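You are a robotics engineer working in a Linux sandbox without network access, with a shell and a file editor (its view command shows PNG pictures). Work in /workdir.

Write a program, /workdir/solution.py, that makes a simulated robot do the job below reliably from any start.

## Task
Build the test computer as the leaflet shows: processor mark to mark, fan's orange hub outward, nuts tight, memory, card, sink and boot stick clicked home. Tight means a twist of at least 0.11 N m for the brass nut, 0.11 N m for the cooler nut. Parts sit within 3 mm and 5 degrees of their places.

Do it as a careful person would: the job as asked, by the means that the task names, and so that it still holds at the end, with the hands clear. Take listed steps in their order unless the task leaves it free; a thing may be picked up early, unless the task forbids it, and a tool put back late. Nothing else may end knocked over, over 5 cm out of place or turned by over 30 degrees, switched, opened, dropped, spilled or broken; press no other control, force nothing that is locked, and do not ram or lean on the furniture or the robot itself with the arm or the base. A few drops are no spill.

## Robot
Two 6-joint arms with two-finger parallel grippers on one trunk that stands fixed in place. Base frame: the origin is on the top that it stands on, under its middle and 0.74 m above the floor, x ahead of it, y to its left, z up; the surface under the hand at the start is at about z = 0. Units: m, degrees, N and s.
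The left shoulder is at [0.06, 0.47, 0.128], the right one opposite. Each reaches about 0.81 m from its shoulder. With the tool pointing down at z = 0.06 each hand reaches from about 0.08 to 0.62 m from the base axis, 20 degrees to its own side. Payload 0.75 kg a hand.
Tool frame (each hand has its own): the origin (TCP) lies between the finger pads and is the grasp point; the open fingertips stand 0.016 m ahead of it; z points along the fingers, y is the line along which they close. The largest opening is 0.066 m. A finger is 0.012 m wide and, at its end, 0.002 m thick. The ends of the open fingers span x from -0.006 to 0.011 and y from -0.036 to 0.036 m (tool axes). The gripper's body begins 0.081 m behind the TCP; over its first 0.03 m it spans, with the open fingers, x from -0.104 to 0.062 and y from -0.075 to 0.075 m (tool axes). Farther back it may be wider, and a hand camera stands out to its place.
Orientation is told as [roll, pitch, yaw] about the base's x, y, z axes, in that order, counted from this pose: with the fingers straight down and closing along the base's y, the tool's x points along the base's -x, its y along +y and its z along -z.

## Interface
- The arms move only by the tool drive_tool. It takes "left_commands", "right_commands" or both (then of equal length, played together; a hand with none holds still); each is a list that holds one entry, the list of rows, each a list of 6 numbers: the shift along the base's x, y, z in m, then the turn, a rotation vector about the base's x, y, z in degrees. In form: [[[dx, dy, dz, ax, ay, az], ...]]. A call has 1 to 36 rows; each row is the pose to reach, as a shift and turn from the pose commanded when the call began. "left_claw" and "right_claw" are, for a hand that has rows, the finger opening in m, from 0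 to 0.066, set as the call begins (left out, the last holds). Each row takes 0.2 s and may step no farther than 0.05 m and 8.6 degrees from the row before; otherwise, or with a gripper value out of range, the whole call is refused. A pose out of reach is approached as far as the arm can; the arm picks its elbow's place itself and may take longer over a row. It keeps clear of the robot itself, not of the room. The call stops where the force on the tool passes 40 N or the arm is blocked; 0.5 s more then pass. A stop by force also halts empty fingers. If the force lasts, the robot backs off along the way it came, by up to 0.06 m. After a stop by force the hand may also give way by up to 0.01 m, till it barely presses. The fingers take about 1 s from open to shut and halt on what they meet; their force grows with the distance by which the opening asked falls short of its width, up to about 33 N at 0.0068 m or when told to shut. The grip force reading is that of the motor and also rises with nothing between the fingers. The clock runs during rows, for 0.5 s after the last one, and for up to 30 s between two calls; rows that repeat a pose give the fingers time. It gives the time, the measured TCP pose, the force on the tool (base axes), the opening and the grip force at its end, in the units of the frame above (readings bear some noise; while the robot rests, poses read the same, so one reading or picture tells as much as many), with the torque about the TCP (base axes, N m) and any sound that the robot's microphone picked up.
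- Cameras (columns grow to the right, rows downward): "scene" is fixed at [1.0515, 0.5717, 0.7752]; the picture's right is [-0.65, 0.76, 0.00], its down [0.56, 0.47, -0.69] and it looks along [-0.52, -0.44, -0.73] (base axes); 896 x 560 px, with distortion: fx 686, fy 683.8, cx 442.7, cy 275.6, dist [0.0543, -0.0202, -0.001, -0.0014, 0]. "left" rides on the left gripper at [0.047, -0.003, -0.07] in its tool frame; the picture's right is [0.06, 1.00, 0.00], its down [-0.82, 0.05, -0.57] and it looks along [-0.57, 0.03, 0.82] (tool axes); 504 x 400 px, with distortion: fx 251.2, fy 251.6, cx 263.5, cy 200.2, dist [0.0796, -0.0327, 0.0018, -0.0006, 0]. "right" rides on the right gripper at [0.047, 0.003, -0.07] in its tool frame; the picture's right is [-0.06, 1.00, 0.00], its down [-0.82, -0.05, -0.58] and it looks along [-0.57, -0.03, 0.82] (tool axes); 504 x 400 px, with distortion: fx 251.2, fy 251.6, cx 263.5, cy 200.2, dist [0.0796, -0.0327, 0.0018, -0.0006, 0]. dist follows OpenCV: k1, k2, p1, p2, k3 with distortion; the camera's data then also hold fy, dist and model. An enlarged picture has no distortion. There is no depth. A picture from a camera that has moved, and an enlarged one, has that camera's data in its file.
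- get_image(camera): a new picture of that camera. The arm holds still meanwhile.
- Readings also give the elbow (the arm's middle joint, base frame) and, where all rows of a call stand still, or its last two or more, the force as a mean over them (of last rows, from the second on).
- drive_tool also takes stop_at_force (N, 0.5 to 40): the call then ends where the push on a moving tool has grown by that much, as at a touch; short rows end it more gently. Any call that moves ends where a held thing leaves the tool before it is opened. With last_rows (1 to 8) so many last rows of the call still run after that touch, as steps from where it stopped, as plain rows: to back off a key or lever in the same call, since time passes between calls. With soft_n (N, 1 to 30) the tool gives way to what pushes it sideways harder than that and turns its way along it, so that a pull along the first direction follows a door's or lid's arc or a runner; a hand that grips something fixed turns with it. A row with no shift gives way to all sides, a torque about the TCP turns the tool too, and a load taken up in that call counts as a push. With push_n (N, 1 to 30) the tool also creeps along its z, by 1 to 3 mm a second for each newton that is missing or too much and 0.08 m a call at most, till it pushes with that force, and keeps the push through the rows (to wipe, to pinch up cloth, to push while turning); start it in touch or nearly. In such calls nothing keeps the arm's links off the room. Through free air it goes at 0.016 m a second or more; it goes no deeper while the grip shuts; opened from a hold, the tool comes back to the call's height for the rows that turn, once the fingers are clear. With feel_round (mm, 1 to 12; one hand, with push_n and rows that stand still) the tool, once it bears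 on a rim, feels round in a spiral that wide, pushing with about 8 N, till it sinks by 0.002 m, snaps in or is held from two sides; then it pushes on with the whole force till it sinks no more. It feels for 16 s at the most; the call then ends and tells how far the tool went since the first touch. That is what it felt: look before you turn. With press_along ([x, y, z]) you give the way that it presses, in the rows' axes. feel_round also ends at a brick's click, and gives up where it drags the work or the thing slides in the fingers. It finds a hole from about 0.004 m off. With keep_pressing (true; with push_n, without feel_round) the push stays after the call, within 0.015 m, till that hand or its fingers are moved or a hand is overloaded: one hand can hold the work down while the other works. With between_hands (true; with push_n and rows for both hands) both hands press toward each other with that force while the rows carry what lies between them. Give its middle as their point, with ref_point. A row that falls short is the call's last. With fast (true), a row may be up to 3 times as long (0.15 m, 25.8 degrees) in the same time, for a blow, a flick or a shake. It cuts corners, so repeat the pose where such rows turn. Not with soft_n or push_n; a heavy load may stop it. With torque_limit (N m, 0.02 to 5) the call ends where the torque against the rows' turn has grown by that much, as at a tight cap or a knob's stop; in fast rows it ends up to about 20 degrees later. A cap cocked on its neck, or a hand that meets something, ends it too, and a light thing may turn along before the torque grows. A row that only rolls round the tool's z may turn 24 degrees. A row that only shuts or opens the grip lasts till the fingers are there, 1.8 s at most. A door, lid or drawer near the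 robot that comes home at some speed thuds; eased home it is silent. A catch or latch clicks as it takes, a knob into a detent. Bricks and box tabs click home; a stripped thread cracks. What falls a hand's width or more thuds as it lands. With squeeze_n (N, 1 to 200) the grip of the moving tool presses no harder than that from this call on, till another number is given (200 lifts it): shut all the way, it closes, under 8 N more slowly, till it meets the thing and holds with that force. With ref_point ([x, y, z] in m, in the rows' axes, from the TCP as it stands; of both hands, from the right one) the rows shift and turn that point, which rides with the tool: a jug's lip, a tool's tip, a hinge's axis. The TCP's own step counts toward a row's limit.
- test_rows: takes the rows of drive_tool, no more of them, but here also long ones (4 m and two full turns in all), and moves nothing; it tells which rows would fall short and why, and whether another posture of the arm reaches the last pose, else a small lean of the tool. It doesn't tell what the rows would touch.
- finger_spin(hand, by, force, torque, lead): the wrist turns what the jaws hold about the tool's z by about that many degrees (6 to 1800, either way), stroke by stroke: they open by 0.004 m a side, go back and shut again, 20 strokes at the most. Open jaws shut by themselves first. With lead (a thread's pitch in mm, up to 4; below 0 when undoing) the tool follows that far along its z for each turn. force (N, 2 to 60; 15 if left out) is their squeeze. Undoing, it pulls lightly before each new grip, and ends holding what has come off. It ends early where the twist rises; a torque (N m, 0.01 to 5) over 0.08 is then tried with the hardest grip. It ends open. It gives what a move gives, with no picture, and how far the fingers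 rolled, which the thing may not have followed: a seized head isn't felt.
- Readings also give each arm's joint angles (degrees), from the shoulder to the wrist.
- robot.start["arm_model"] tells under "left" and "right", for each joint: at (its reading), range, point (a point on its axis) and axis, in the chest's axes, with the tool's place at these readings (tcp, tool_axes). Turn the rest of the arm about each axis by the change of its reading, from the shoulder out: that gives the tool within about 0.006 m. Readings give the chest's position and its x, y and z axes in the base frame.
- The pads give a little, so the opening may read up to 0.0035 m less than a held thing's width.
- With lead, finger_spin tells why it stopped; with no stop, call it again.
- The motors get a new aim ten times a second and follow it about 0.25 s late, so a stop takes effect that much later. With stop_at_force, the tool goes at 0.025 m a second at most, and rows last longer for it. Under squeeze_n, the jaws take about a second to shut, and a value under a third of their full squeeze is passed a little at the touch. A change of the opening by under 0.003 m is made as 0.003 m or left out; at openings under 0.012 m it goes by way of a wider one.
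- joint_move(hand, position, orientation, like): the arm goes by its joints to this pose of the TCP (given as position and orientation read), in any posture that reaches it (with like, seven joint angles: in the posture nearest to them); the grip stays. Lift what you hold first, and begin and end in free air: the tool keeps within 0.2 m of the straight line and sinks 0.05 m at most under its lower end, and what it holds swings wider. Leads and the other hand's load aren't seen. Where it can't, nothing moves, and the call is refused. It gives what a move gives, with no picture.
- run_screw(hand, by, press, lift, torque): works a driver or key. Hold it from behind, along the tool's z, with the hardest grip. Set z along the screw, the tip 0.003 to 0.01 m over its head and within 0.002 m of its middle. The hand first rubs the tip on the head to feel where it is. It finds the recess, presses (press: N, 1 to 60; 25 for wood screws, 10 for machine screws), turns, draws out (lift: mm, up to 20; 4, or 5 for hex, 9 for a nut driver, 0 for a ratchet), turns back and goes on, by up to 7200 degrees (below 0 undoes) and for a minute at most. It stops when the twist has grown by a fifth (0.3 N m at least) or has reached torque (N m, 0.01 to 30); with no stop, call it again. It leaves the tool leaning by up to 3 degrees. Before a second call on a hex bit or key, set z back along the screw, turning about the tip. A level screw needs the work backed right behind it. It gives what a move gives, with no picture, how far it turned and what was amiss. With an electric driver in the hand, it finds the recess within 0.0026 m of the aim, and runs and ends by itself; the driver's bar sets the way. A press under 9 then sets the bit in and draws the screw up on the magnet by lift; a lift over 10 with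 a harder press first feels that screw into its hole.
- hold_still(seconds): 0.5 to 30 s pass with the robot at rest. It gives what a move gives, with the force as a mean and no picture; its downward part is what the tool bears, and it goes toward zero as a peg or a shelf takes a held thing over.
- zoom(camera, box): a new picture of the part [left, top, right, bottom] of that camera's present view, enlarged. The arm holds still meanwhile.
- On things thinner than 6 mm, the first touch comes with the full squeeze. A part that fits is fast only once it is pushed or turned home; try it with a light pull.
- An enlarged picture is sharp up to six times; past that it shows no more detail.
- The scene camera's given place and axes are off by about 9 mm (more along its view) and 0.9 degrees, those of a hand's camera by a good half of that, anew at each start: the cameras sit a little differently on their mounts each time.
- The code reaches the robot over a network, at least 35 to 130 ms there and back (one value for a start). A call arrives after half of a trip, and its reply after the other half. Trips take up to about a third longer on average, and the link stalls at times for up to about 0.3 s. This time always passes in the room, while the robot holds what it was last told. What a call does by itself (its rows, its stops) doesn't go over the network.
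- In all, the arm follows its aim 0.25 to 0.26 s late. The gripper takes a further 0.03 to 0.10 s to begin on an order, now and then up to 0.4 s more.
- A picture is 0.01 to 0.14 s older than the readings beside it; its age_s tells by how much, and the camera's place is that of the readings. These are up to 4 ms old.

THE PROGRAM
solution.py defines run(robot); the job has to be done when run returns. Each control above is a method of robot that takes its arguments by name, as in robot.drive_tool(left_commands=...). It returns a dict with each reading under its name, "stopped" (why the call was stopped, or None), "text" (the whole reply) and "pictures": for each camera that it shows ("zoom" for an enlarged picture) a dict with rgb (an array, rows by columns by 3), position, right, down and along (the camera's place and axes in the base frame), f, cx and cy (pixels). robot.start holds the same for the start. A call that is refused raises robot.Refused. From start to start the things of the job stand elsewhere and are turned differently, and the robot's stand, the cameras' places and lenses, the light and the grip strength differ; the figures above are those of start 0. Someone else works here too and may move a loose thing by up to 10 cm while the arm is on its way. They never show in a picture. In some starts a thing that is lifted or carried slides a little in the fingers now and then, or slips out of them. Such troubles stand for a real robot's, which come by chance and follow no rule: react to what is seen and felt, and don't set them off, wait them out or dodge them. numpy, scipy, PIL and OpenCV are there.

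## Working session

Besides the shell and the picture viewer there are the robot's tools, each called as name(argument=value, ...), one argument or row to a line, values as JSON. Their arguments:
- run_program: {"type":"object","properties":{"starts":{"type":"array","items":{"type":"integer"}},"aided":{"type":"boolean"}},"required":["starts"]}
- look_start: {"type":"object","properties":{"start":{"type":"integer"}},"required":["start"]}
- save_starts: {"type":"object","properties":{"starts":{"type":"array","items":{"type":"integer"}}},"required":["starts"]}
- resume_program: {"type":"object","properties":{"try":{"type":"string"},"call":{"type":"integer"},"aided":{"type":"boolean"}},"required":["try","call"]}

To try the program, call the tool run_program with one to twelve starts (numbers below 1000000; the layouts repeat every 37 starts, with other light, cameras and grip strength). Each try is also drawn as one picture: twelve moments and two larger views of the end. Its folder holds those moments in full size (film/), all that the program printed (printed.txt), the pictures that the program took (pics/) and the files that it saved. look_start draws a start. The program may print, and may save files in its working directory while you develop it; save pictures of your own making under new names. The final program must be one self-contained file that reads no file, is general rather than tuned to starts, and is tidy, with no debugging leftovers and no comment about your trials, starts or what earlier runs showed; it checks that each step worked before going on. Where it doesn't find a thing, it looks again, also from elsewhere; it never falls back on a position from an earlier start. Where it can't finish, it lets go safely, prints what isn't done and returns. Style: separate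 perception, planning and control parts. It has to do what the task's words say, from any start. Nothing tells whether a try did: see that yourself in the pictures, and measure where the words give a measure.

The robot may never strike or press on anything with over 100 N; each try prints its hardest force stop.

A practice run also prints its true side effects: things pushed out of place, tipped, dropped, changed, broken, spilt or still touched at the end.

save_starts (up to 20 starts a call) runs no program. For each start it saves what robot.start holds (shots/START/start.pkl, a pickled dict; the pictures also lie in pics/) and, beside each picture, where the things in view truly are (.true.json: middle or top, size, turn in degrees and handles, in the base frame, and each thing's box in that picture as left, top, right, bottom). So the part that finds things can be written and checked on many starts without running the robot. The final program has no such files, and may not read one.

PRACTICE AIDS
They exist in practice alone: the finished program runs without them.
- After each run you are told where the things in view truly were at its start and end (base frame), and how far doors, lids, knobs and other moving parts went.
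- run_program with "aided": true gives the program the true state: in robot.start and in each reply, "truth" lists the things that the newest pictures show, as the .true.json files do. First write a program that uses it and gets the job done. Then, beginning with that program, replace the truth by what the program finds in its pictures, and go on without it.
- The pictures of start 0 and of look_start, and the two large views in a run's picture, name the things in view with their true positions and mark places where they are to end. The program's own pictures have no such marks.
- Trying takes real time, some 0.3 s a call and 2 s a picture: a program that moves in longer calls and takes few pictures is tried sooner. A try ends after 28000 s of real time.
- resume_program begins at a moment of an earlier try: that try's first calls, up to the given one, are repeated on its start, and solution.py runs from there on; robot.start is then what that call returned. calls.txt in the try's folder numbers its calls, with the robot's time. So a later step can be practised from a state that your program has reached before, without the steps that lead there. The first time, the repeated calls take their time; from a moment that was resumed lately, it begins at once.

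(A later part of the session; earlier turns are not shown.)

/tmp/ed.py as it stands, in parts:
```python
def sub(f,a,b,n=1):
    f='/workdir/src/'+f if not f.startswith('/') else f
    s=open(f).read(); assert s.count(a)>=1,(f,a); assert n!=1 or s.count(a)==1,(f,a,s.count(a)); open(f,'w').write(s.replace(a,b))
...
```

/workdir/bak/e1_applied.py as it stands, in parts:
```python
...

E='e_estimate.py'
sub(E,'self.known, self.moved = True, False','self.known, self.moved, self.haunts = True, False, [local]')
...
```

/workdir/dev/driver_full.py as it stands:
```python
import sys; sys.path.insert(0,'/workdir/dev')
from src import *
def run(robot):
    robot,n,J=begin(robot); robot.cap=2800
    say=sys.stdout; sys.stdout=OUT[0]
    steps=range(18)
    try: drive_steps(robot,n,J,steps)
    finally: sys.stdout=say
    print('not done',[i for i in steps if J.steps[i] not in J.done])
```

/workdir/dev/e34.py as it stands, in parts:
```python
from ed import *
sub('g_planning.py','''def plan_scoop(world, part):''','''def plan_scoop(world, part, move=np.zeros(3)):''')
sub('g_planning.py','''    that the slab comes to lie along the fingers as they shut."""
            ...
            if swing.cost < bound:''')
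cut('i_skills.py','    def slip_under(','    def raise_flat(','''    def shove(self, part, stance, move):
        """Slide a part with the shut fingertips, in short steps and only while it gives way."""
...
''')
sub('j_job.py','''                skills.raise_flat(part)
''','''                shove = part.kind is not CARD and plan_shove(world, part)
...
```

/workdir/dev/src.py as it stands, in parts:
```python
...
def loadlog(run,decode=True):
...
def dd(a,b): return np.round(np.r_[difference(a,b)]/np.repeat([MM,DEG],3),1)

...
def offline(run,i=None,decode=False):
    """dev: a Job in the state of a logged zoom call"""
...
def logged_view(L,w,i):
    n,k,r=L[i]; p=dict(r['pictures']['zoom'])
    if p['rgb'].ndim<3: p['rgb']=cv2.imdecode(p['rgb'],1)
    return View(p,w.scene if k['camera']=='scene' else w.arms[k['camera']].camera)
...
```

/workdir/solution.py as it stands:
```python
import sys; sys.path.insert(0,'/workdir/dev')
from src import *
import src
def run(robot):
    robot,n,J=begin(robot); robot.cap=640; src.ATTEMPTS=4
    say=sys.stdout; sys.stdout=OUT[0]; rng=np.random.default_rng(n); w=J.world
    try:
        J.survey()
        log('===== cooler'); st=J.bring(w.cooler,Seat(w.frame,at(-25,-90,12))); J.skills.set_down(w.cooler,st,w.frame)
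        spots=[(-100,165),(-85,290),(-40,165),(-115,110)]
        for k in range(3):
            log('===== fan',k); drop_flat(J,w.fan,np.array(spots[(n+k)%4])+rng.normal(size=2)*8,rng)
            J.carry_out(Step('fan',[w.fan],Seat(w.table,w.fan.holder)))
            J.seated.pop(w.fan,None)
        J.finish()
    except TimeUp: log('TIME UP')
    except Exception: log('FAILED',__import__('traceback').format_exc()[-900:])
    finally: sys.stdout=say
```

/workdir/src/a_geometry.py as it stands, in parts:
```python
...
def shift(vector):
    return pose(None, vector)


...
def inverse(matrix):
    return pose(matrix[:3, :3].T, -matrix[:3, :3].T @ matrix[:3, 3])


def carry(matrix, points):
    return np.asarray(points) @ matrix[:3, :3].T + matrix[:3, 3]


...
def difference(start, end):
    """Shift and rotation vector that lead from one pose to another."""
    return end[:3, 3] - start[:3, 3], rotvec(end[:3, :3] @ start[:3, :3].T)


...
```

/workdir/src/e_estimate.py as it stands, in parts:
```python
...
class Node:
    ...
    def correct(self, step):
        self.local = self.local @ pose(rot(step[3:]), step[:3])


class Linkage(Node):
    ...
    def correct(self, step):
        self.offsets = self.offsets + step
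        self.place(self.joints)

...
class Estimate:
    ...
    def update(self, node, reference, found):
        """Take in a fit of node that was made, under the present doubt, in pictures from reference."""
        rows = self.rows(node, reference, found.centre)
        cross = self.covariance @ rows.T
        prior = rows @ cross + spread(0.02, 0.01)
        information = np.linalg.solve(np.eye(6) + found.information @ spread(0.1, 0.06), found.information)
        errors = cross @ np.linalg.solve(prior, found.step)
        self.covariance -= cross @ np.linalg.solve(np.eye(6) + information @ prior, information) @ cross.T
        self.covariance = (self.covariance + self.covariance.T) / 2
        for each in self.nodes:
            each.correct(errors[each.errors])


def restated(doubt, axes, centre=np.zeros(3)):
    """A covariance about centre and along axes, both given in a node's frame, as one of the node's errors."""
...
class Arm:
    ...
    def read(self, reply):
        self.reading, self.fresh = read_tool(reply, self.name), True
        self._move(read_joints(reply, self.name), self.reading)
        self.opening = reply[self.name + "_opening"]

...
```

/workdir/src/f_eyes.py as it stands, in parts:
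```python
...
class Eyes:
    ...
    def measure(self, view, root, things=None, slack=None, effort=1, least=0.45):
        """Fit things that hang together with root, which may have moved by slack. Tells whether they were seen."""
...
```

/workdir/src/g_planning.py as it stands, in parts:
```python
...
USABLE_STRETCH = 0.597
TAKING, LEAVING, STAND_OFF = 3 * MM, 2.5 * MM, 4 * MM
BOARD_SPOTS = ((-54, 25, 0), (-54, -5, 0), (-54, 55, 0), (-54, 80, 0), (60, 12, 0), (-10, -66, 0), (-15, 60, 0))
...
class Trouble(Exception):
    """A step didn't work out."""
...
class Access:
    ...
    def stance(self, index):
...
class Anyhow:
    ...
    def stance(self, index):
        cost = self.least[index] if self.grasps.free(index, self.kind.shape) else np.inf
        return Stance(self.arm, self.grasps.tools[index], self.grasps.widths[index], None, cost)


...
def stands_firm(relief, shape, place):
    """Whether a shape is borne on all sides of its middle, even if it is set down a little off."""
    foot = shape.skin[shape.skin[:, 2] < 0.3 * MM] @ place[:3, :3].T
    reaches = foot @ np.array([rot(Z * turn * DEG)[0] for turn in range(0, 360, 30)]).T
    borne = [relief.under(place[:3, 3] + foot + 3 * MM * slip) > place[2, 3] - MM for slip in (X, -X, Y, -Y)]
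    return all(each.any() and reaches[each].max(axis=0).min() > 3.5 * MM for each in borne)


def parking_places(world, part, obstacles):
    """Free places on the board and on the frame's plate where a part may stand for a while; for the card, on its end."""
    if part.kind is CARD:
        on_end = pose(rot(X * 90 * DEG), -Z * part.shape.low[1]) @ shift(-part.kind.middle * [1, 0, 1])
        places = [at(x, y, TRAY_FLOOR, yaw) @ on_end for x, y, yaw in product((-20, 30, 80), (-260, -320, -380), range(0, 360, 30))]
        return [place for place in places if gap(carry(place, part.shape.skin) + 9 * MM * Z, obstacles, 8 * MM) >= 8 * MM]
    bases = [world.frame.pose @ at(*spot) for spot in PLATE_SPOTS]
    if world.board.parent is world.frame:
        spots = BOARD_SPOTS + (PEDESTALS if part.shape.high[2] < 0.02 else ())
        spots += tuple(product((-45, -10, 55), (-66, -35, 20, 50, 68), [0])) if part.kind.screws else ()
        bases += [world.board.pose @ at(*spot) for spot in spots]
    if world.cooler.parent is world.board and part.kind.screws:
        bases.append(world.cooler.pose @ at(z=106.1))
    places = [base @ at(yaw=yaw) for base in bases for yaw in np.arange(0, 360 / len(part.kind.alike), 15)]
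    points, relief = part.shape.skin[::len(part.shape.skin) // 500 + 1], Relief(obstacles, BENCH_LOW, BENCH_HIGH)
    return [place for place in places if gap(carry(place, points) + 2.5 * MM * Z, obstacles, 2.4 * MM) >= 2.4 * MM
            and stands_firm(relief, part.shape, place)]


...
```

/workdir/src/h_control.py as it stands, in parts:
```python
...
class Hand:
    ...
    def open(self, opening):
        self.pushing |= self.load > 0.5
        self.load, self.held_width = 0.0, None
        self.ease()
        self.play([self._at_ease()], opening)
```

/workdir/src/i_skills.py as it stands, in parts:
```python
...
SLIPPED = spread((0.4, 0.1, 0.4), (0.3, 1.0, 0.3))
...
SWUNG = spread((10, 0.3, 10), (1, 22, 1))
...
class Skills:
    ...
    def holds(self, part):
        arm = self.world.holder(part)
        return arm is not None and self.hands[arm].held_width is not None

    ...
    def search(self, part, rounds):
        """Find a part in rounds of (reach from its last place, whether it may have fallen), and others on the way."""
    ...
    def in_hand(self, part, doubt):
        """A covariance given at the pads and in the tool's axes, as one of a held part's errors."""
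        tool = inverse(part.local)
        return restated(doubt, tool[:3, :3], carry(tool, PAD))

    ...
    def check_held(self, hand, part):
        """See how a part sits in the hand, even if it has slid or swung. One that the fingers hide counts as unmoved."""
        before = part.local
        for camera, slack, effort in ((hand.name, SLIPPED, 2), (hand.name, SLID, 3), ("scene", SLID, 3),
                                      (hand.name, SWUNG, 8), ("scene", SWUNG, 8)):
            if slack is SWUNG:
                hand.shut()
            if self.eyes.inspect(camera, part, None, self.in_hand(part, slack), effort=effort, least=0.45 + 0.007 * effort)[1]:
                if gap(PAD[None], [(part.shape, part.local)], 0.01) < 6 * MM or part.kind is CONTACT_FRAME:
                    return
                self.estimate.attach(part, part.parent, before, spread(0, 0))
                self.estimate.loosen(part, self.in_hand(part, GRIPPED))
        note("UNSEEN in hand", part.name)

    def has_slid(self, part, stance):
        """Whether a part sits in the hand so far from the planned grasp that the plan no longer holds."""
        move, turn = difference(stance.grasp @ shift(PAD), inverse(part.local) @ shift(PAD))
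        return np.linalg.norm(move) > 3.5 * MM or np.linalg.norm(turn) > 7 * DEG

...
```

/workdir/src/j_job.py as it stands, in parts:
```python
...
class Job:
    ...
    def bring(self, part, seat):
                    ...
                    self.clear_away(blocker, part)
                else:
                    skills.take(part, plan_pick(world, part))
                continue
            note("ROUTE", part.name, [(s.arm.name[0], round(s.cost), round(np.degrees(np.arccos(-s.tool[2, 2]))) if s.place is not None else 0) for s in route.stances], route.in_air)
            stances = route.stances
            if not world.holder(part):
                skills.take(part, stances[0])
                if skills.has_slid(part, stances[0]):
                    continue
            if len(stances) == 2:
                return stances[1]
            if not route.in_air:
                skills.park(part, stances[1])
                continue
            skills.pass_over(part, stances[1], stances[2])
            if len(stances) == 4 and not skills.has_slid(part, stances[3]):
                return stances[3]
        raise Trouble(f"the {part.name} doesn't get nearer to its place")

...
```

```bash
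cd /workdir; ./py - <<'EOF'
import glob,re,collections
C=collections.defaultdict(list)
for f in sorted(glob.glob('/workdir/runs/02[03]_*/log.txt')):
    L=open(f).read().split('\n'); step='-'
    for i,l in enumerate(L):
        if '=====' in l: step=l.split('=====')[1].strip()
        m=re.search(r'travel (\w+) (\d+) ([\d.]+)',l)
        if m and float(m[3])>2.5:
            prev=next((x for x in L[i-1::-1] if '#' not in x and 'crept' not in x and 'guess' not in x),'').split('] ',1)[-1].split()[0]
            C[(step,prev,m[1])].append(round(float(m[3])))
for k,v in sorted(C.items()): print(k,v)
EOF
grep -h TROUBLE runs/02[03]_*/log.txt | cut -d' ' -f4- | sort | uniq -c | sort -rn
```

```text
('0 main board', 'ROUTE', 'right') [4, 3, 4, 4, 4, 4, 4, 4, 3, 3, 3]
('10 fan', 'ROUTE', 'right') [5]
('10 fan', 'taken', 'left') [5, 3, 5, 5, 5, 4, 5, 5, 5, 4, 5, 6, 5, 6, 4, 6, 6, 5]
('10 fan', 'taken', 'right') [5, 3, 4, 3, 5, 4, 4, 3, 5, 5, 6, 4, 4, 5, 4, 5]
('11 memory stick', 'ROUTE', 'left') [3]
('13 video card', 'taken', 'right') [4, 4, 5, 4, 4, 4, 4, 4, 4, 4, 4, 4, 4, 4, 4, 4, 4, 4, 4, 4, 4, 4, 4]
('6 contact frame', 'taken', 'left') [3, 5]
('7 tower cooler', 'taken', 'left') [3, 6, 6]
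('7 tower cooler', 'taken', 'right') [4]
('9 cooler nut', 'ROUTE', 'left') [3]
('9 cooler nut', 'taken', 'left') [3]
     14 Trouble('no room to raise the fan') 
      9 Trouble('no room for the hand') 
      4 Dropped('it slipped out of the right hand') 
      4 Dropped('it slipped out of the left hand') 
      3 Trouble('the memory stick sticks in its place') 
      3 Missing("the brass nut isn't where it was") 
      2 Missing("the video card isn't where it was") 
      2 Missing("the fingers don't get round the brass nut") 
      1 NoRoute('no way to bring the cooler nut to its place') 
      1 Missing("the video card doesn't stand") 
      1 Missing("the fingers don't get round the cooler nut") 
      1 Missing("the brass nut isn't on its stud") 
```

```bash
cd /workdir; cat > dev/e35.py <<'EOF'
from ed import *
sub('e_estimate.py','''        """Take in a fit of node that was made, under the present doubt, in pictures from reference."""
        rows = self.rows(node, reference, found.centre)
''','''        """Take in a fit of node that was made, under the present doubt, in pictures from reference.
        A wide turn is more than the linear filter can carry, so the node is then put where it was seen."""
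        rows, seen = self.rows(node, reference, found.centre), inverse(reference.pose) @ found.change @ node.pose
''')
sub('e_estimate.py','''            each.correct(errors[each.errors])
''','''            each.correct(errors[each.errors])
        if node.parent and np.linalg.norm(found.step[3:]) > 3 * DEG:
            node.local = inverse(node.parent.pose) @ reference.pose @ seen
''')
sub('g_planning.py','''    return [place for place in places if gap(carry(place, points) + 2.5 * MM * Z, obstacles, 2.4 * MM) >= 2.4 * MM
            and stands_firm(relief, part.shape, place)]''','''    column = np.concatenate([np.r_[points[::3], part.shape.corners] + height * Z for height in np.arange(0.025, 0.15, 0.025)])
    return [place for place in places if gap(carry(place, points) + 2.5 * MM * Z, obstacles, 2.4 * MM) >= 2.4 * MM
            and gap(carry(place, column), obstacles, HEADROOM) >= HEADROOM and stands_firm(relief, part.shape, place)]''')
sub('g_planning.py','''TAKING, LEAVING, STAND_OFF = 3 * MM, 2.5 * MM, 4 * MM''','''TAKING, LEAVING, STAND_OFF, HEADROOM = 3 * MM, 2.5 * MM, 4 * MM, 11 * MM''')
sub('g_planning.py','''    """Free places on the board and on the frame's plate where a part may stand for a while; for the card, on its end."""''','''    """Places on the board and on the frame's plate where a part may stand for a while, and that have a roomy way down.
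    The card stands on its end, on a tray."""''')
sub('i_skills.py','''                if gap(PAD[None], [(part.shape, part.local)], 0.01) < 6 * MM or part.kind is CONTACT_FRAME:
                    return
''','''                if gap(PAD[None], [(part.shape, part.local)], 0.01) < 6 * MM or part.kind is CONTACT_FRAME:
                    if self.has_slid(part, inverse(before), 3):
                        raise Trouble(f"the {part.name} has swung in the hand")
                    return
''')
sub('i_skills.py','''    def has_slid(self, part, stance):
        """Whether a part sits in the hand so far from the planned grasp that the plan no longer holds."""
        move, turn = difference(stance.grasp @ shift(PAD), inverse(part.local) @ shift(PAD))
        return np.linalg.norm(move) > 3.5 * MM or np.linalg.norm(turn) > 7 * DEG''','''    def has_slid(self, part, grasp, leniency=1):
        """Whether a part sits in the hand so far from a grasp that what was planned for it no longer holds."""
        move, turn = difference(grasp @ shift(PAD), inverse(part.local) @ shift(PAD))
        return max(np.linalg.norm(move) / (3.5 * MM), np.linalg.norm(turn) / (7 * DEG)) > leniency''')
sub('j_job.py','skills.has_slid(part, stances[0])','skills.has_slid(part, stances[0].grasp)')
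sub('j_job.py','skills.has_slid(part, stances[3])','skills.has_slid(part, stances[3].grasp)')
EOF
./py dev/e35.py; cat > /tmp/c3.py <<'EOF'
from src import *
import src
L,J,w=offline(loadlog('025_start163',False),83); c=w.cooler; arm=w.arms['left']; hand=J.skills.hands[arm]
v=logged_view(L,w,83); before=c.local
print(J.eyes.measure(v,c,slack=J.skills.in_hand(c,SWUNG),effort=8,least=.5), gap(PAD[None],[(c.shape,c.local)],.01)/MM, dd(inverse(before)@shift(PAD),inverse(c.local)@shift(PAD)))
print(J.eyes.measure(logged_view(L,w,85),c,slack=J.skills.in_hand(c,SLIPPED),effort=2))
EOF
./py /tmp/c3.py; (timeout 500 ./py dev/dry.py 15 0 | grep -v "nut is down" ) & (timeout 500 ./py dev/dry.py 10 5 | grep -v "nut is down"); wait
```

```text
   #0 left tower cooler: ok s=0.61 n=369 z=3.2 [-0.6 -1.7 -2.9] [-59.4  30.3   0.2]
True -17.437190347486293 [ 0.  -0.2 -3.7 -0.3 66.7 -0.3]
   #1 scene tower cooler: ok s=0.58 n=346 z=1.9 [ 0.8 -0.6 -0.5] [ 0.2 -0.   0.1]
True
10 0:r1r1 0s | 1:l2l3r1r1+r1r1 5s | 2:l2l4 1s | 3:l1l2r2r2a 1s | 4:l5l8 2s | 5:l3l4r3r2+r3r2 4s | 6:l2l5r3r2+r3r2 8s | 7:l2l3r1r2+r1r2 1s | 8:l2l4 2s | 9:l2l3r4r3+r4r3 11s | 10:l1l3r2r2+r2r2 1s | 11:l2l1r1r4a 1s | 12:l3l1r1r3a 1s | 13:r1r2 0s T[4] | 14:l2l2 0s | 15:l3l1r1r3a 1s | 16:l1l4 0s | 17:l1l2 0s RSS 228
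5 0:r2r2 1s T[2] | 1:l3l4r1r1+r2r1 3s | 2:l2l4 1s | 3:l2l2r2r3a 1s | 4:l6l1l3l8+l3l8 8s | 5:l2l4r3r3+r3r3 2s | 6:l3l5r4r3+r4r3 9s | 7:l2l3r1r2+r2r2 1s | 8:l3l4 3s | 9:l3l4r6r2+r6r2 20s | 10:l1l3r5r7+r5r7 2s | 11:l4l2r2r4a 1s | 12:l4l2r2r3a 1s | 13:r1r2 0s T[4] | 14:l3l2 1s | 15:l3l1r1r3a 1s | 16:l1l4 0s | 17:l1l2 0s RSS 243
15 0:r2r2 1s T[2] | 1:l5l3r1r1+r2r1 7s | 2:l2l4 1s | 3:l2l2r2r3a 1s | 4:l8l7r2r3+r2r3 10s | 5:l2l4r3r3+r3r3 2s | 6:l4l5r4r3+r4r3 14s | 7:l2l3r1r2+r2r2 1s | 8:l4l4 7s | 9:l7l6r7r4+r7r4 47s | 10:l3l4r4r2+r4r2 1s | 11:l4l2r2r4a 1s | 12:l4l2r2r3a 1s | 13:r1r2 1s T[4] | 14:l3l2 1s | 15:l3l1r1r3a 1s | 16:l1l4 0s | 17:l1l2 0s RSS 237
0 0:r6r7 0s | 1:l5l5r4r3+r3r4 18s | 2:l3l5 2s | 3:l7l2r2r6a 1s | 4:l11l11 5s | 5:l3l4r6r4+r6r4 4s | 6:l3l6r7r5+r7r5 14s | 7:l4l3r2r12a 1s T[6] | 8:l5l4 2s | 9:l10l6r3r3+r4r3 27s | 10:l3l2r1r4a 1s | 11:l7l2r2r4a 2s | 12:l7l2r2r4a 1s | 13:r2r4 0s T[4] | 14:l3l2 1s | 15:l4l1r1r5a 1s | 16:l2l3 0s | 17:l1l2 0s RSS 237
```

```bash
cd /workdir; sed -i 's/robot.cap=2800/robot.cap=2400/' dev/driver_full.py; cp dev/driver_full.py solution.py; cp -r src bak/src_026
```

```text
(no output)
```

run_program(
  starts=[999,1001,1003,1005,1006,1009,1010,1012,1014,1015,1017,1035],
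)

```text
start 999: the program ran to its end; ended at 2401 s after 1526 calls; force stops 0; side effects: pc drive0 is still touched; picture: runs/026_start999/film.png
truly, at the start (base frame, m): test frame middle [0.5, 0.04, 0.074], turned 90.0 degrees; main board middle [0.567, -0.28, 0.035], turned 90.0 degrees; coin cell middle [0.647, 0.452, 0.014], turned 90.0 degrees; test processor middle [0.583, 0.275, 0.014], turned 90.0 degrees; contact frame middle [0.507, 0.28, 0.015], turned 90.0 degrees; tower cooler middle [0.41, 0.415, 0.058], turned 90.0 degrees; cooler fan middle [0.282, 0.313, 0.04], turned -158.0 degrees; slim drive middle [0.51, 0.34, 0.054], turned 90.0 degrees; slim drive middle [0.51, 0.38, 0.054], turned 90.0 degrees; brass nut middle [0.645, 0.262, 0.011], turned 90.0 degrees; brass nut middle [0.645, 0.299, 0.011], turned 90.0 degrees; chipset sink middle [0.59, 0.34, 0.013], turned 90.0 degrees; cooler nut middle [0.645, 0.373, 0.011], turned 90.0 degrees; cooler nut middle [0.645, 0.41, 0.011], turned 90.0 degrees; memory stick middle [0.545, 0.421, 0.024], turned 90.0 degrees; memory stick middle [0.545, 0.459, 0.024], turned 90.0 degrees
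truly, at the end (base frame, m): test frame middle [0.467, 0.024, 0.074], turned 93.0 degrees; main board middle [0.469, -0.018, 0.041], turned 93.0 degrees; coin cell middle [0.552, -0.018, 0.037], turned 94.0 degrees; contact frame middle [0.489, -0.017, 0.029], turned 93.0 degrees; tower cooler middle [0.488, -0.016, 0.086], turned 93.0 degrees; cooler fan middle [0.489, -0.049, 0.1], turned 93.0 degrees; slim drive middle [0.351, -0.026, 0.261], turned -1.0 degrees; slim drive middle [0.509, 0.38, 0.054], turned 90.0 degrees; brass nut middle [0.397, 0.11, 0.146], turned -43.0 degrees; brass nut middle [0.546, 0.086, 0.032], turned -40.0 degrees; chipset sink middle [0.546, 0.031, 0.036], turned -87.0 degrees; cooler nut middle [0.492, -0.068, 0.05], turned 125.0 degrees; cooler nut middle [0.486, 0.035, 0.05], turned -118.0 degrees; memory stick middle [0.495, -0.102, 0.048], turned 93.0 degrees; memory stick middle [0.495, -0.12, 0.048], turned 93.0 degrees; video card middle [0.401, 0.02, 0.084], turned 93.0 degrees
not done [1, 16, 17]

start 1001: the program ran to its end; ended at 2403 s after 1331 calls; force stops 0; side effects: none; picture: runs/026_start1001/film.png
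truly, at the start (base frame, m): test frame middle [0.4, 0.04, 0.074], turned 90.0 degrees; main board middle [0.467, -0.28, 0.035], turned 90.0 degrees; coin cell middle [0.547, 0.452, 0.014], turned 90.0 degrees; test processor middle [0.483, 0.275, 0.014], turned 90.0 degrees; contact frame middle [0.407, 0.28, 0.015], turned 90.0 degrees; tower cooler middle [0.31, 0.415, 0.058], turned 90.0 degrees; cooler fan middle [0.208, 0.301, 0.04], turned -110.0 degrees; slim drive middle [0.41, 0.34, 0.054], turned 90.0 degrees; slim drive middle [0.41, 0.38, 0.054], turned 90.0 degrees; brass nut middle [0.584, 0.329, 0.007], turned -36.0 degrees; brass nut middle [0.545, 0.299, 0.011], turned 90.0 degrees; chipset sink middle [0.51, 0.342, 0.013], turned -87.0 degrees; cooler nut middle [0.545, 0.373, 0.011], turned 90.0 degrees; cooler nut middle [0.587, 0.397, 0.007], turned -74.0 degrees; memory stick middle [0.445, 0.421, 0.024], turned 90.0 degrees; memory stick middle [0.445, 0.459, 0.024], turned 90.0 degrees
truly, at the end (base frame, m): test frame middle [0.398, 0.039, 0.074], turned 91.0 degrees; main board middle [0.399, -0.002, 0.041], turned 91.0 degrees; coin cell middle [0.482, -0.006, 0.037], turned 91.0 degrees; test processor middle [0.419, -0.002, 0.031], turned 91.0 degrees; contact frame middle [0.419, -0.001, 0.029], turned 91.0 degrees; tower cooler middle [0.418, -0.002, 0.086], turned 91.0 degrees; cooler fan middle [0.418, -0.035, 0.1], turned 91.0 degrees; slim drive middle [0.293, 0.306, 0.078], turned 53.0 degrees; slim drive middle [0.317, 0.338, 0.078], turned 53.0 degrees; brass nut middle [0.421, 0.169, 0.054], turned 67.0 degrees; brass nut middle [0.48, 0.098, 0.032], turned 61.0 degrees; chipset sink middle [0.478, 0.044, 0.036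], turned 91.0 degrees; cooler nut middle [0.419, 0.05, 0.05], turned -157.0 degrees; cooler nut middle [0.42, -0.054, 0.05], turned -16.0 degrees; memory stick middle [0.421, -0.088, 0.048], turned 91.0 degrees; memory stick middle [0.422, -0.106, 0.048], turned 91.0 degrees
not done [14, 15, 16, 17]

start 1003: the program ran to its end; ended at 2401 s after 1336 calls; force stops 2, the hardest at 41 N; side effects: none; picture: runs/026_start1003/film.png
truly, at the start (base frame, m): test frame middle [0.45, -0.06, 0.074], turned 90.0 degrees; main board middle [0.517, -0.38, 0.035], turned 90.0 degrees; coin cell middle [0.597, 0.352, 0.014], turned 90.0 degrees; test processor middle [0.533, 0.175, 0.014], turned 90.0 degrees; contact frame middle [0.457, 0.18, 0.015], turned 90.0 degrees; tower cooler middle [0.36, 0.315, 0.058], turned 90.0 degrees; cooler fan middle [0.36, 0.175, 0.044], turned 90.0 degrees; slim drive middle [0.46, 0.24, 0.054], turned 90.0 degrees; slim drive middle [0.46, 0.28, 0.054], turned 90.0 degrees; brass nut middle [0.595, 0.162, 0.011], turned 90.0 degrees; brass nut middle [0.595, 0.199, 0.011], turned 90.0 degrees; chipset sink middle [0.54, 0.24, 0.013], turned 90.0 degrees; cooler nut middle [0.597, 0.244, 0.011], turned -149.0 degrees; cooler nut middle [0.595, 0.31, 0.011], turned 90.0 degrees; memory stick middle [0.495, 0.321, 0.024], turned 90.0 degrees; memory stick middle [0.495, 0.359, 0.024], turned 90.0 degrees
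truly, at the end (base frame, m): test frame middle [0.418, -0.045, 0.074], turned 91.0 degrees; main board middle [0.417, -0.088, 0.041], turned 90.0 degrees; coin cell middle [0.501, -0.092, 0.037], turned -89.0 degrees; test processor middle [0.437, -0.087, 0.031], turned 90.0 degrees; contact frame middle [0.437, -0.088, 0.029], turned 91.0 degrees; tower cooler middle [0.437, -0.088, 0.086], turned 90.0 degrees; cooler fan middle [0.437, -0.121, 0.1], turned 90.0 degrees; slim drive middle [0.471, 0.071, 0.066], turned 91.0 degrees; slim drive middle [0.46, 0.28, 0.054], turned 90.0 degrees; brass nut middle [0.499, 0.014, 0.032], turned -12.0 degrees; brass nut middle [0.339, -0.188, 0.032], turned 112.0 degrees; chipset sink middle [0.496, -0.042, 0.036], turned -89.0 degrees; cooler nut middle [0.438, -0.14, 0.05], turned -89.0 degrees; cooler nut middle [0.437, -0.036, 0.05], turned -107.0 degrees; memory stick middle [0.439, -0.174, 0.048], turned 90.0 degrees; memory stick middle [0.439, -0.189, 0.047], turned 90.0 degrees
not done [12, 17]

start 1005: the program ran to its end; ended at 2099 s after 1350 calls; force stops 0; side effects: none; picture: runs/026_start1005/film.png
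truly, at the start (base frame, m): test frame middle [0.497, -0.02, 0.074], turned 91.0 degrees; main board middle [0.567, -0.339, 0.035], turned 91.0 degrees; coin cell middle [0.639, 0.394, 0.014], turned 91.0 degrees; test processor middle [0.577, 0.216, 0.014], turned 91.0 degrees; contact frame middle [0.501, 0.22, 0.015], turned 91.0 degrees; tower cooler middle [0.402, 0.354, 0.058], turned 91.0 degrees; cooler fan middle [0.404, 0.214, 0.044], turned 91.0 degrees; slim drive middle [0.503, 0.28, 0.054], turned 91.0 degrees; slim drive middle [0.503, 0.32, 0.054], turned 91.0 degrees; brass nut middle [0.678, 0.334, 0.007], turned -174.0 degrees; brass nut middle [0.639, 0.241, 0.011], turned 91.0 degrees; chipset sink middle [0.583, 0.281, 0.013], turned 91.0 degrees; cooler nut middle [0.638, 0.315, 0.011], turned 91.0 degrees; cooler nut middle [0.638, 0.352, 0.011], turned 91.0 degrees; memory stick middle [0.538, 0.361, 0.024], turned 91.0 degrees; memory stick middle [0.537, 0.399, 0.024], turned 91.0 degrees
truly, at the end (base frame, m): test frame middle [0.466, -0.007, 0.074], turned 91.0 degrees; main board middle [0.467, -0.048, 0.041], turned 91.0 degrees; coin cell middle [0.55, -0.052, 0.037], turned -89.0 degrees; test processor middle [0.487, -0.047, 0.031], turned 92.0 degrees; contact frame middle [0.487, -0.047, 0.029], turned 91.0 degrees; tower cooler middle [0.487, -0.048, 0.086], turned 90.0 degrees; cooler fan middle [0.486, -0.082, 0.1], turned 90.0 degrees; slim drive middle [0.519, 0.109, 0.066], turned 91.0 degrees; slim drive middle [0.518, 0.139, 0.066], turned 91.0 degrees; brass nut middle [0.398, 0.081, 0.146], turned 142.0 degrees; chipset sink middle [0.545, -0.002, 0.036], turned 91.0 degrees; cooler nut middle [0.486, 0.004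, 0.05], turned -99.0 degrees; memory stick middle [0.489, -0.134, 0.048], turned 91.0 degrees; memory stick middle [0.49, -0.152, 0.048], turned 91.0 degrees; video card middle [0.4, -0.008, 0.084], turned 91.0 degrees; brass nut middle [0.547, 0.053, 0.032], turned 45.0 degrees
not done []

start 1006: the program ran to its end; ended at 2342 s after 1416 calls; force stops 0; side effects: none; picture: runs/026_start1006/film.png
truly, at the start (base frame, m): test frame middle [0.5, -0.01, 0.074], turned 90.0 degrees; main board middle [0.567, -0.33, 0.035], turned 90.0 degrees; coin cell middle [0.647, 0.402, 0.014], turned 90.0 degrees; test processor middle [0.583, 0.225, 0.014], turned 90.0 degrees; contact frame middle [0.507, 0.23, 0.015], turned 90.0 degrees; tower cooler middle [0.41, 0.365, 0.058], turned 90.0 degrees; cooler fan middle [0.41, 0.225, 0.044], turned 90.0 degrees; slim drive middle [0.51, 0.29, 0.054], turned 90.0 degrees; slim drive middle [0.51, 0.33, 0.054], turned 90.0 degrees; brass nut middle [0.645, 0.212, 0.011], turned 90.0 degrees; brass nut middle [0.685, 0.315, 0.007], turned -140.0 degrees; chipset sink middle [0.59, 0.29, 0.013], turned 90.0 degrees; cooler nut middle [0.632, 0.293, 0.011], turned -9.0 degrees; cooler nut middle [0.634, 0.34, 0.011], turned -105.0 degrees; memory stick middle [0.545, 0.371, 0.024], turned 90.0 degrees; memory stick middle [0.545, 0.409, 0.024], turned 90.0 degrees
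truly, at the end (base frame, m): test frame middle [0.465, 0.011, 0.074], turned 91.0 degrees; main board middle [0.466, -0.031, 0.041], turned 91.0 degrees; coin cell middle [0.549, -0.034, 0.037], turned -88.0 degrees; contact frame middle [0.486, -0.031, 0.029], turned 91.0 degrees; tower cooler middle [0.486, -0.032, 0.086], turned 90.0 degrees; cooler fan middle [0.486, -0.065, 0.1], turned 90.0 degrees; slim drive middle [0.517, 0.127, 0.066], turned 91.0 degrees; slim drive middle [0.517, 0.157, 0.066], turned 91.0 degrees; brass nut middle [0.397, 0.099, 0.146], turned -172.0 degrees; chipset sink middle [0.544, 0.015, 0.036], turned 91.0 degrees; cooler nut middle [0.485, 0.021, 0.05], turned 49.0 degrees; memory stick middle [0.488, -0.117, 0.048], turned 91.0 degrees; memory stick middle [0.489, -0.135, 0.048], turned 91.0 degrees; video card middle [0.399, 0.009, 0.084], turned 91.0 degrees; brass nut middle [0.546, 0.07, 0.032], turned -167.0 degrees; boot stick middle [0.55, -0.075, 0.05], turned 92.0 degrees
not done [5]

start 1009: the program ran to its end; ended at 1953 s after 1302 calls; force stops 0; side effects: none; picture: runs/026_start1009/film.png
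truly, at the start (base frame, m): test frame middle [0.4, -0.06, 0.074], turned 90.0 degrees; main board middle [0.467, -0.38, 0.035], turned 90.0 degrees; coin cell middle [0.547, 0.352, 0.014], turned 90.0 degrees; test processor middle [0.483, 0.175, 0.014], turned 90.0 degrees; contact frame middle [0.407, 0.18, 0.015], turned 90.0 degrees; tower cooler middle [0.31, 0.315, 0.058], turned 90.0 degrees; cooler fan middle [0.31, 0.175, 0.044], turned 90.0 degrees; slim drive middle [0.41, 0.24, 0.054], turned 90.0 degrees; slim drive middle [0.41, 0.28, 0.054], turned 90.0 degrees; brass nut middle [0.545, 0.162, 0.011], turned 90.0 degrees; brass nut middle [0.545, 0.199, 0.011], turned 90.0 degrees; chipset sink middle [0.49, 0.24, 0.013], turned 90.0 degrees; cooler nut middle [0.53, 0.277, 0.011], turned 94.0 degrees; cooler nut middle [0.545, 0.31, 0.011], turned 90.0 degrees; memory stick middle [0.445, 0.321, 0.024], turned 90.0 degrees; memory stick middle [0.445, 0.359, 0.024], turned 90.0 degrees
truly, at the end (base frame, m): test frame middle [0.4, -0.06, 0.074], turned 90.0 degrees; main board middle [0.4, -0.102, 0.041], turned 90.0 degrees; coin cell middle [0.483, -0.108, 0.037], turned -89.0 degrees; test processor middle [0.42, -0.102, 0.031], turned 90.0 degrees; contact frame middle [0.421, -0.102, 0.029], turned 90.0 degrees; tower cooler middle [0.42, -0.103, 0.086], turned 89.0 degrees; cooler fan middle [0.419, -0.135, 0.1], turned 89.0 degrees; slim drive middle [0.455, 0.055, 0.066], turned 90.0 degrees; slim drive middle [0.455, 0.085, 0.066], turned 90.0 degrees; brass nut middle [0.482, -0.002, 0.032], turned -23.0 degrees; brass nut middle [0.32, -0.202, 0.032], turned -118.0 degrees; chipset sink middle [0.48, -0.057, 0.036], turned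 -91.0 degrees; cooler nut middle [0.421, -0.05, 0.05], turned -2.0 degrees; memory stick middle [0.421, -0.188, 0.048], turned 90.0 degrees; memory stick middle [0.421, -0.206, 0.048], turned 90.0 degrees; video card middle [0.335, -0.061, 0.084], turned 90.0 degrees
not done []

start 1010: the program ran to its end; ended at 1863 s after 1179 calls; force stops 0; side effects: none; picture: runs/026_start1010/film.png
truly, at the start (base frame, m): test frame middle [0.446, -0.049, 0.074], turned 90.0 degrees; main board middle [0.513, -0.369, 0.035], turned 90.0 degrees; coin cell middle [0.593, 0.363, 0.014], turned 90.0 degrees; test processor middle [0.529, 0.186, 0.014], turned 90.0 degrees; contact frame middle [0.453, 0.191, 0.015], turned 90.0 degrees; tower cooler middle [0.356, 0.326, 0.058], turned 90.0 degrees; cooler fan middle [0.356, 0.186, 0.044], turned 90.0 degrees; slim drive middle [0.456, 0.251, 0.054], turned 90.0 degrees; slim drive middle [0.456, 0.291, 0.054], turned 90.0 degrees; brass nut middle [0.591, 0.173, 0.011], turned 90.0 degrees; brass nut middle [0.631, 0.351, 0.007], turned 162.0 degrees; chipset sink middle [0.536, 0.251, 0.013], turned 90.0 degrees; cooler nut middle [0.604, 0.286, 0.011], turned 81.0 degrees; cooler nut middle [0.564, 0.302, 0.011], turned -60.0 degrees; memory stick middle [0.491, 0.332, 0.024], turned 90.0 degrees; memory stick middle [0.491, 0.37, 0.024], turned 90.0 degrees
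truly, at the end (base frame, m): test frame middle [0.413, -0.032, 0.074], turned 90.0 degrees; main board middle [0.413, -0.074, 0.041], turned 90.0 degrees; coin cell middle [0.496, -0.078, 0.037], turned -89.0 degrees; test processor middle [0.432, -0.073, 0.031], turned 90.0 degrees; contact frame middle [0.433, -0.073, 0.029], turned 91.0 degrees; tower cooler middle [0.433, -0.074, 0.086], turned 89.0 degrees; cooler fan middle [0.432, -0.107, 0.1], turned 89.0 degrees; slim drive middle [0.466, 0.084, 0.066], turned 90.0 degrees; slim drive middle [0.467, 0.113, 0.066], turned 91.0 degrees; brass nut middle [0.494, 0.026, 0.032], turned -13.0 degrees; brass nut middle [0.346, 0.056, 0.146], turned 99.0 degrees; chipset sink middle [0.492, -0.028, 0.036], turned -91.0 degrees; cooler nut middle [0.432, -0.022, 0.05], turned -112.0 degrees; memory stick middle [0.434, -0.16, 0.048], turned 90.0 degrees; memory stick middle [0.434, -0.178, 0.048], turned 90.0 degrees; video card middle [0.347, -0.033, 0.084], turned 90.0 degrees
not done []

start 1012: the program ran to its end; ended at 2400 s after 1438 calls; force stops 22, the hardest at 47 N; side effects: pc card is still touched; picture: runs/026_start1012/film.png
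truly, at the start (base frame, m): test frame middle [0.45, -0.06, 0.074], turned 90.0 degrees; main board middle [0.517, -0.38, 0.035], turned 90.0 degrees; coin cell middle [0.597, 0.352, 0.014], turned 90.0 degrees; test processor middle [0.533, 0.175, 0.014], turned 90.0 degrees; contact frame middle [0.457, 0.18, 0.015], turned 90.0 degrees; tower cooler middle [0.353, 0.36, 0.058], turned 179.0 degrees; cooler fan middle [0.36, 0.175, 0.044], turned 90.0 degrees; slim drive middle [0.46, 0.24, 0.054], turned 90.0 degrees; slim drive middle [0.46, 0.28, 0.054], turned 90.0 degrees; brass nut middle [0.595, 0.162, 0.011], turned 90.0 degrees; brass nut middle [0.595, 0.199, 0.011], turned 90.0 degrees; chipset sink middle [0.54, 0.24, 0.013], turned 90.0 degrees; cooler nut middle [0.635, 0.324, 0.007], turned -69.0 degrees; cooler nut middle [0.581, 0.232, 0.011], turned -63.0 degrees; memory stick middle [0.495, 0.321, 0.024], turned 90.0 degrees; memory stick middle [0.495, 0.359, 0.024], turned 90.0 degrees
truly, at the end (base frame, m): test frame middle [0.42, -0.042, 0.074], turned 90.0 degrees; main board middle [0.42, -0.084, 0.041], turned 90.0 degrees; coin cell middle [0.503, -0.089, 0.037], turned -89.0 degrees; test processor middle [0.44, -0.083, 0.031], turned 90.0 degrees; contact frame middle [0.44, -0.084, 0.029], turned 90.0 degrees; tower cooler middle [0.44, -0.084, 0.086], turned 89.0 degrees; cooler fan middle [0.347, -0.05, 0.068], turned 179.0 degrees; slim drive middle [0.458, 0.24, 0.054], turned 90.0 degrees; slim drive middle [0.458, 0.28, 0.054], turned 90.0 degrees; brass nut middle [0.567, 0.211, 0.011], turned 91.0 degrees; brass nut middle [0.502, 0.016, 0.032], turned -34.0 degrees; chipset sink middle [0.499, -0.039, 0.036],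 turned -90.0 degrees; cooler nut middle [0.44, -0.136, 0.05], turned -58.0 degrees; cooler nut middle [0.44, -0.032, 0.05], turned 96.0 degrees; memory stick middle [0.441, -0.17, 0.048], turned 90.0 degrees; memory stick middle [0.441, -0.188, 0.048], turned 90.0 degrees
not done [10, 13, 14, 15, 16, 17]

start 1014: the program ran to its end; ended at 2382 s after 1407 calls; force stops 0; side effects: none; picture: runs/026_start1014/film.png
truly, at the start (base frame, m): test frame middle [0.45, -0.06, 0.074], turned 90.0 degrees; main board middle [0.517, -0.38, 0.035], turned 90.0 degrees; coin cell middle [0.597, 0.352, 0.014], turned 90.0 degrees; test processor middle [0.533, 0.175, 0.014], turned 90.0 degrees; contact frame middle [0.457, 0.18, 0.015], turned 90.0 degrees; tower cooler middle [0.36, 0.315, 0.058], turned 90.0 degrees; cooler fan middle [0.36, 0.175, 0.044], turned 90.0 degrees; slim drive middle [0.46, 0.24, 0.054], turned 90.0 degrees; slim drive middle [0.46, 0.28, 0.054], turned 90.0 degrees; brass nut middle [0.595, 0.162, 0.011], turned 90.0 degrees; brass nut middle [0.631, 0.393, 0.007], turned 141.0 degrees; chipset sink middle [0.54, 0.24, 0.013], turned 90.0 degrees; cooler nut middle [0.58, 0.276, 0.011], turned 98.0 degrees; memory stick middle [0.495, 0.321, 0.024], turned 90.0 degrees; memory stick middle [0.495, 0.359, 0.024], turned 90.0 degrees; video card middle [0.351, -0.379, 0.06], turned 90.0 degrees
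truly, at the end (base frame, m): test frame middle [0.421, -0.046, 0.074], turned 90.0 degrees; main board middle [0.422, -0.089, 0.041], turned 90.0 degrees; coin cell middle [0.505, -0.093, 0.037], turned -90.0 degrees; test processor middle [0.441, -0.088, 0.031], turned 90.0 degrees; contact frame middle [0.442, -0.088, 0.029], turned 90.0 degrees; tower cooler middle [0.441, -0.087, 0.086], turned 89.0 degrees; cooler fan middle [0.441, -0.12, 0.1], turned 89.0 degrees; slim drive middle [0.476, 0.069, 0.066], turned 91.0 degrees; slim drive middle [0.476, 0.099, 0.066], turned 90.0 degrees; brass nut middle [0.355, 0.042, 0.146], turned 8.0 degrees; brass nut middle [0.503, 0.012, 0.032], turned 10.0 degrees; chipset sink middle [0.501, -0.043, 0.036], turned -90.0 degrees; cooler nut middle [0.442, -0.037, 0.05], turned -25.0 degrees; memory stick middle [0.443, -0.175, 0.048], turned 90.0 degrees; memory stick middle [0.443, -0.193, 0.048], turned 90.0 degrees; video card middle [0.356, -0.048, 0.084], turned 90.0 degrees
not done []

start 1015: the program ran to its end; ended at 1909 s after 1208 calls; force stops 0; side effects: none; picture: runs/026_start1015/film.png
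truly, at the start (base frame, m): test frame middle [0.45, -0.06, 0.074], turned 90.0 degrees; main board middle [0.517, -0.38, 0.035], turned 90.0 degrees; coin cell middle [0.597, 0.352, 0.014], turned 90.0 degrees; test processor middle [0.533, 0.175, 0.014], turned 90.0 degrees; contact frame middle [0.457, 0.18, 0.015], turned 90.0 degrees; tower cooler middle [0.36, 0.315, 0.058], turned 90.0 degrees; cooler fan middle [0.36, 0.175, 0.044], turned 90.0 degrees; slim drive middle [0.46, 0.24, 0.054], turned 90.0 degrees; slim drive middle [0.46, 0.28, 0.054], turned 90.0 degrees; brass nut middle [0.595, 0.162, 0.011], turned 90.0 degrees; brass nut middle [0.6, 0.394, 0.007], turned 96.0 degrees; chipset sink middle [0.54, 0.24, 0.013], turned 90.0 degrees; cooler nut middle [0.595, 0.273, 0.011], turned 90.0 degrees; cooler nut middle [0.388, 0.212, 0.011], turned 168.0 degrees; memory stick middle [0.495, 0.321, 0.024], turned 90.0 degrees; memory stick middle [0.495, 0.359, 0.024], turned 90.0 degrees
truly, at the end (base frame, m): test frame middle [0.414, -0.043, 0.074], turned 91.0 degrees; main board middle [0.415, -0.085, 0.041], turned 90.0 degrees; coin cell middle [0.498, -0.089, 0.037], turned -89.0 degrees; contact frame middle [0.435, -0.085, 0.029], turned 90.0 degrees; tower cooler middle [0.434, -0.085, 0.086], turned 90.0 degrees; cooler fan middle [0.434, -0.118, 0.1], turned 91.0 degrees; slim drive middle [0.468, 0.072, 0.066], turned 91.0 degrees; slim drive middle [0.468, 0.102, 0.066], turned 91.0 degrees; brass nut middle [0.496, 0.015, 0.032], turned -23.0 degrees; brass nut middle [0.347, 0.045, 0.146], turned 100.0 degrees; chipset sink middle [0.494, -0.04, 0.036], turned -90.0 degrees; cooler nut middle [0.435, -0.033, 0.05], turned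 -77.0 degrees; cooler nut middle [0.436, -0.137, 0.05], turned 107.0 degrees; memory stick middle [0.437, -0.171, 0.048], turned 90.0 degrees; memory stick middle [0.437, -0.189, 0.048], turned 90.0 degrees; video card middle [0.349, -0.045, 0.084], turned 91.0 degrees
not done []

start 1017: the program ran to its end; ended at 2023 s after 1260 calls; force stops 0; side effects: none; picture: runs/026_start1017/film.png
truly, at the start (base frame, m): test frame middle [0.45, -0.06, 0.074], turned 90.0 degrees; main board middle [0.517, -0.38, 0.035], turned 90.0 degrees; coin cell middle [0.597, 0.352, 0.014], turned 90.0 degrees; test processor middle [0.533, 0.175, 0.014], turned 90.0 degrees; contact frame middle [0.457, 0.18, 0.015], turned 90.0 degrees; tower cooler middle [0.36, 0.315, 0.058], turned 90.0 degrees; cooler fan middle [0.36, 0.175, 0.044], turned 90.0 degrees; slim drive middle [0.46, 0.24, 0.054], turned 90.0 degrees; slim drive middle [0.46, 0.28, 0.054], turned 90.0 degrees; brass nut middle [0.634, 0.252, 0.007], turned -100.0 degrees; brass nut middle [0.595, 0.199, 0.011], turned 90.0 degrees; chipset sink middle [0.54, 0.24, 0.013], turned 90.0 degrees; cooler nut middle [0.595, 0.273, 0.011], turned 90.0 degrees; cooler nut middle [0.634, 0.289, 0.007], turned -57.0 degrees; memory stick middle [0.495, 0.321, 0.024], turned 90.0 degrees; memory stick middle [0.495, 0.359, 0.024], turned 90.0 degrees
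truly, at the end (base frame, m): test frame middle [0.414, -0.043, 0.074], turned 90.0 degrees; main board middle [0.414, -0.085, 0.041], turned 90.0 degrees; coin cell middle [0.497, -0.09, 0.037], turned -90.0 degrees; test processor middle [0.434, -0.085, 0.031], turned 90.0 degrees; contact frame middle [0.433, -0.085, 0.029], turned 90.0 degrees; tower cooler middle [0.433, -0.086, 0.086], turned 90.0 degrees; cooler fan middle [0.433, -0.119, 0.1], turned 90.0 degrees; slim drive middle [0.469, 0.073, 0.066], turned 90.0 degrees; slim drive middle [0.469, 0.103, 0.066], turned 90.0 degrees; brass nut middle [0.348, 0.046, 0.146], turned -159.0 degrees; brass nut middle [0.496, 0.016, 0.032], turned -38.0 degrees; chipset sink middle [0.493, -0.04, 0.036], turned -90.0 degrees; cooler nut middle [0.434, -0.033, 0.05], turned -104.0 degrees; cooler nut middle [0.434, -0.137, 0.05], turned 7.0 degrees; memory stick middle [0.435, -0.171, 0.048], turned 90.0 degrees; memory stick middle [0.435, -0.189, 0.048], turned 90.0 degrees
not done []

start 1035: the program ran to its end; ended at 2402 s after 1398 calls; force stops 0; side effects: none; picture: runs/026_start1035/film.png
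truly, at the start (base frame, m): test frame middle [0.45, -0.06, 0.074], turned 90.0 degrees; main board middle [0.517, -0.38, 0.035], turned 90.0 degrees; coin cell middle [0.597, 0.352, 0.014], turned 90.0 degrees; test processor middle [0.533, 0.175, 0.014], turned 90.0 degrees; contact frame middle [0.457, 0.18, 0.015], turned 90.0 degrees; tower cooler middle [0.36, 0.315, 0.058], turned 90.0 degrees; cooler fan middle [0.36, 0.175, 0.044], turned 90.0 degrees; slim drive middle [0.46, 0.24, 0.054], turned 90.0 degrees; slim drive middle [0.46, 0.28, 0.054], turned 90.0 degrees; brass nut middle [0.595, 0.162, 0.011], turned 90.0 degrees; brass nut middle [0.595, 0.199, 0.011], turned 90.0 degrees; chipset sink middle [0.54, 0.24, 0.013], turned 90.0 degrees; cooler nut middle [0.595, 0.273, 0.011], turned 90.0 degrees; cooler nut middle [0.595, 0.31, 0.011], turned 90.0 degrees; memory stick middle [0.495, 0.321, 0.024], turned 90.0 degrees; memory stick middle [0.495, 0.359, 0.024], turned 90.0 degrees
truly, at the end (base frame, m): test frame middle [0.416, -0.04, 0.074], turned 90.0 degrees; main board middle [0.415, -0.081, 0.041], turned 90.0 degrees; coin cell middle [0.498, -0.087, 0.037], turned -90.0 degrees; test processor middle [0.435, -0.081, 0.031], turned 90.0 degrees; contact frame middle [0.436, -0.081, 0.029], turned 91.0 degrees; tower cooler middle [0.435, -0.08, 0.086], turned 90.0 degrees; cooler fan middle [0.435, -0.113, 0.1], turned 90.0 degrees; slim drive middle [0.46, 0.24, 0.054], turned 90.0 degrees; slim drive middle [0.46, 0.28, 0.054], turned 90.0 degrees; brass nut middle [0.349, 0.049, 0.146], turned -3.0 degrees; brass nut middle [0.497, 0.019, 0.032], turned -35.0 degrees; chipset sink middle [0.494, -0.036, 0.036], turned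 -89.0 degrees; cooler nut middle [0.436, -0.133, 0.05], turned 119.0 degrees; cooler nut middle [0.435, -0.029, 0.05], turned -97.0 degrees; memory stick middle [0.437, -0.167, 0.048], turned 90.0 degrees; memory stick middle [0.437, -0.185, 0.048], turned 90.0 degrees
not done [14, 15, 16, 17]
```

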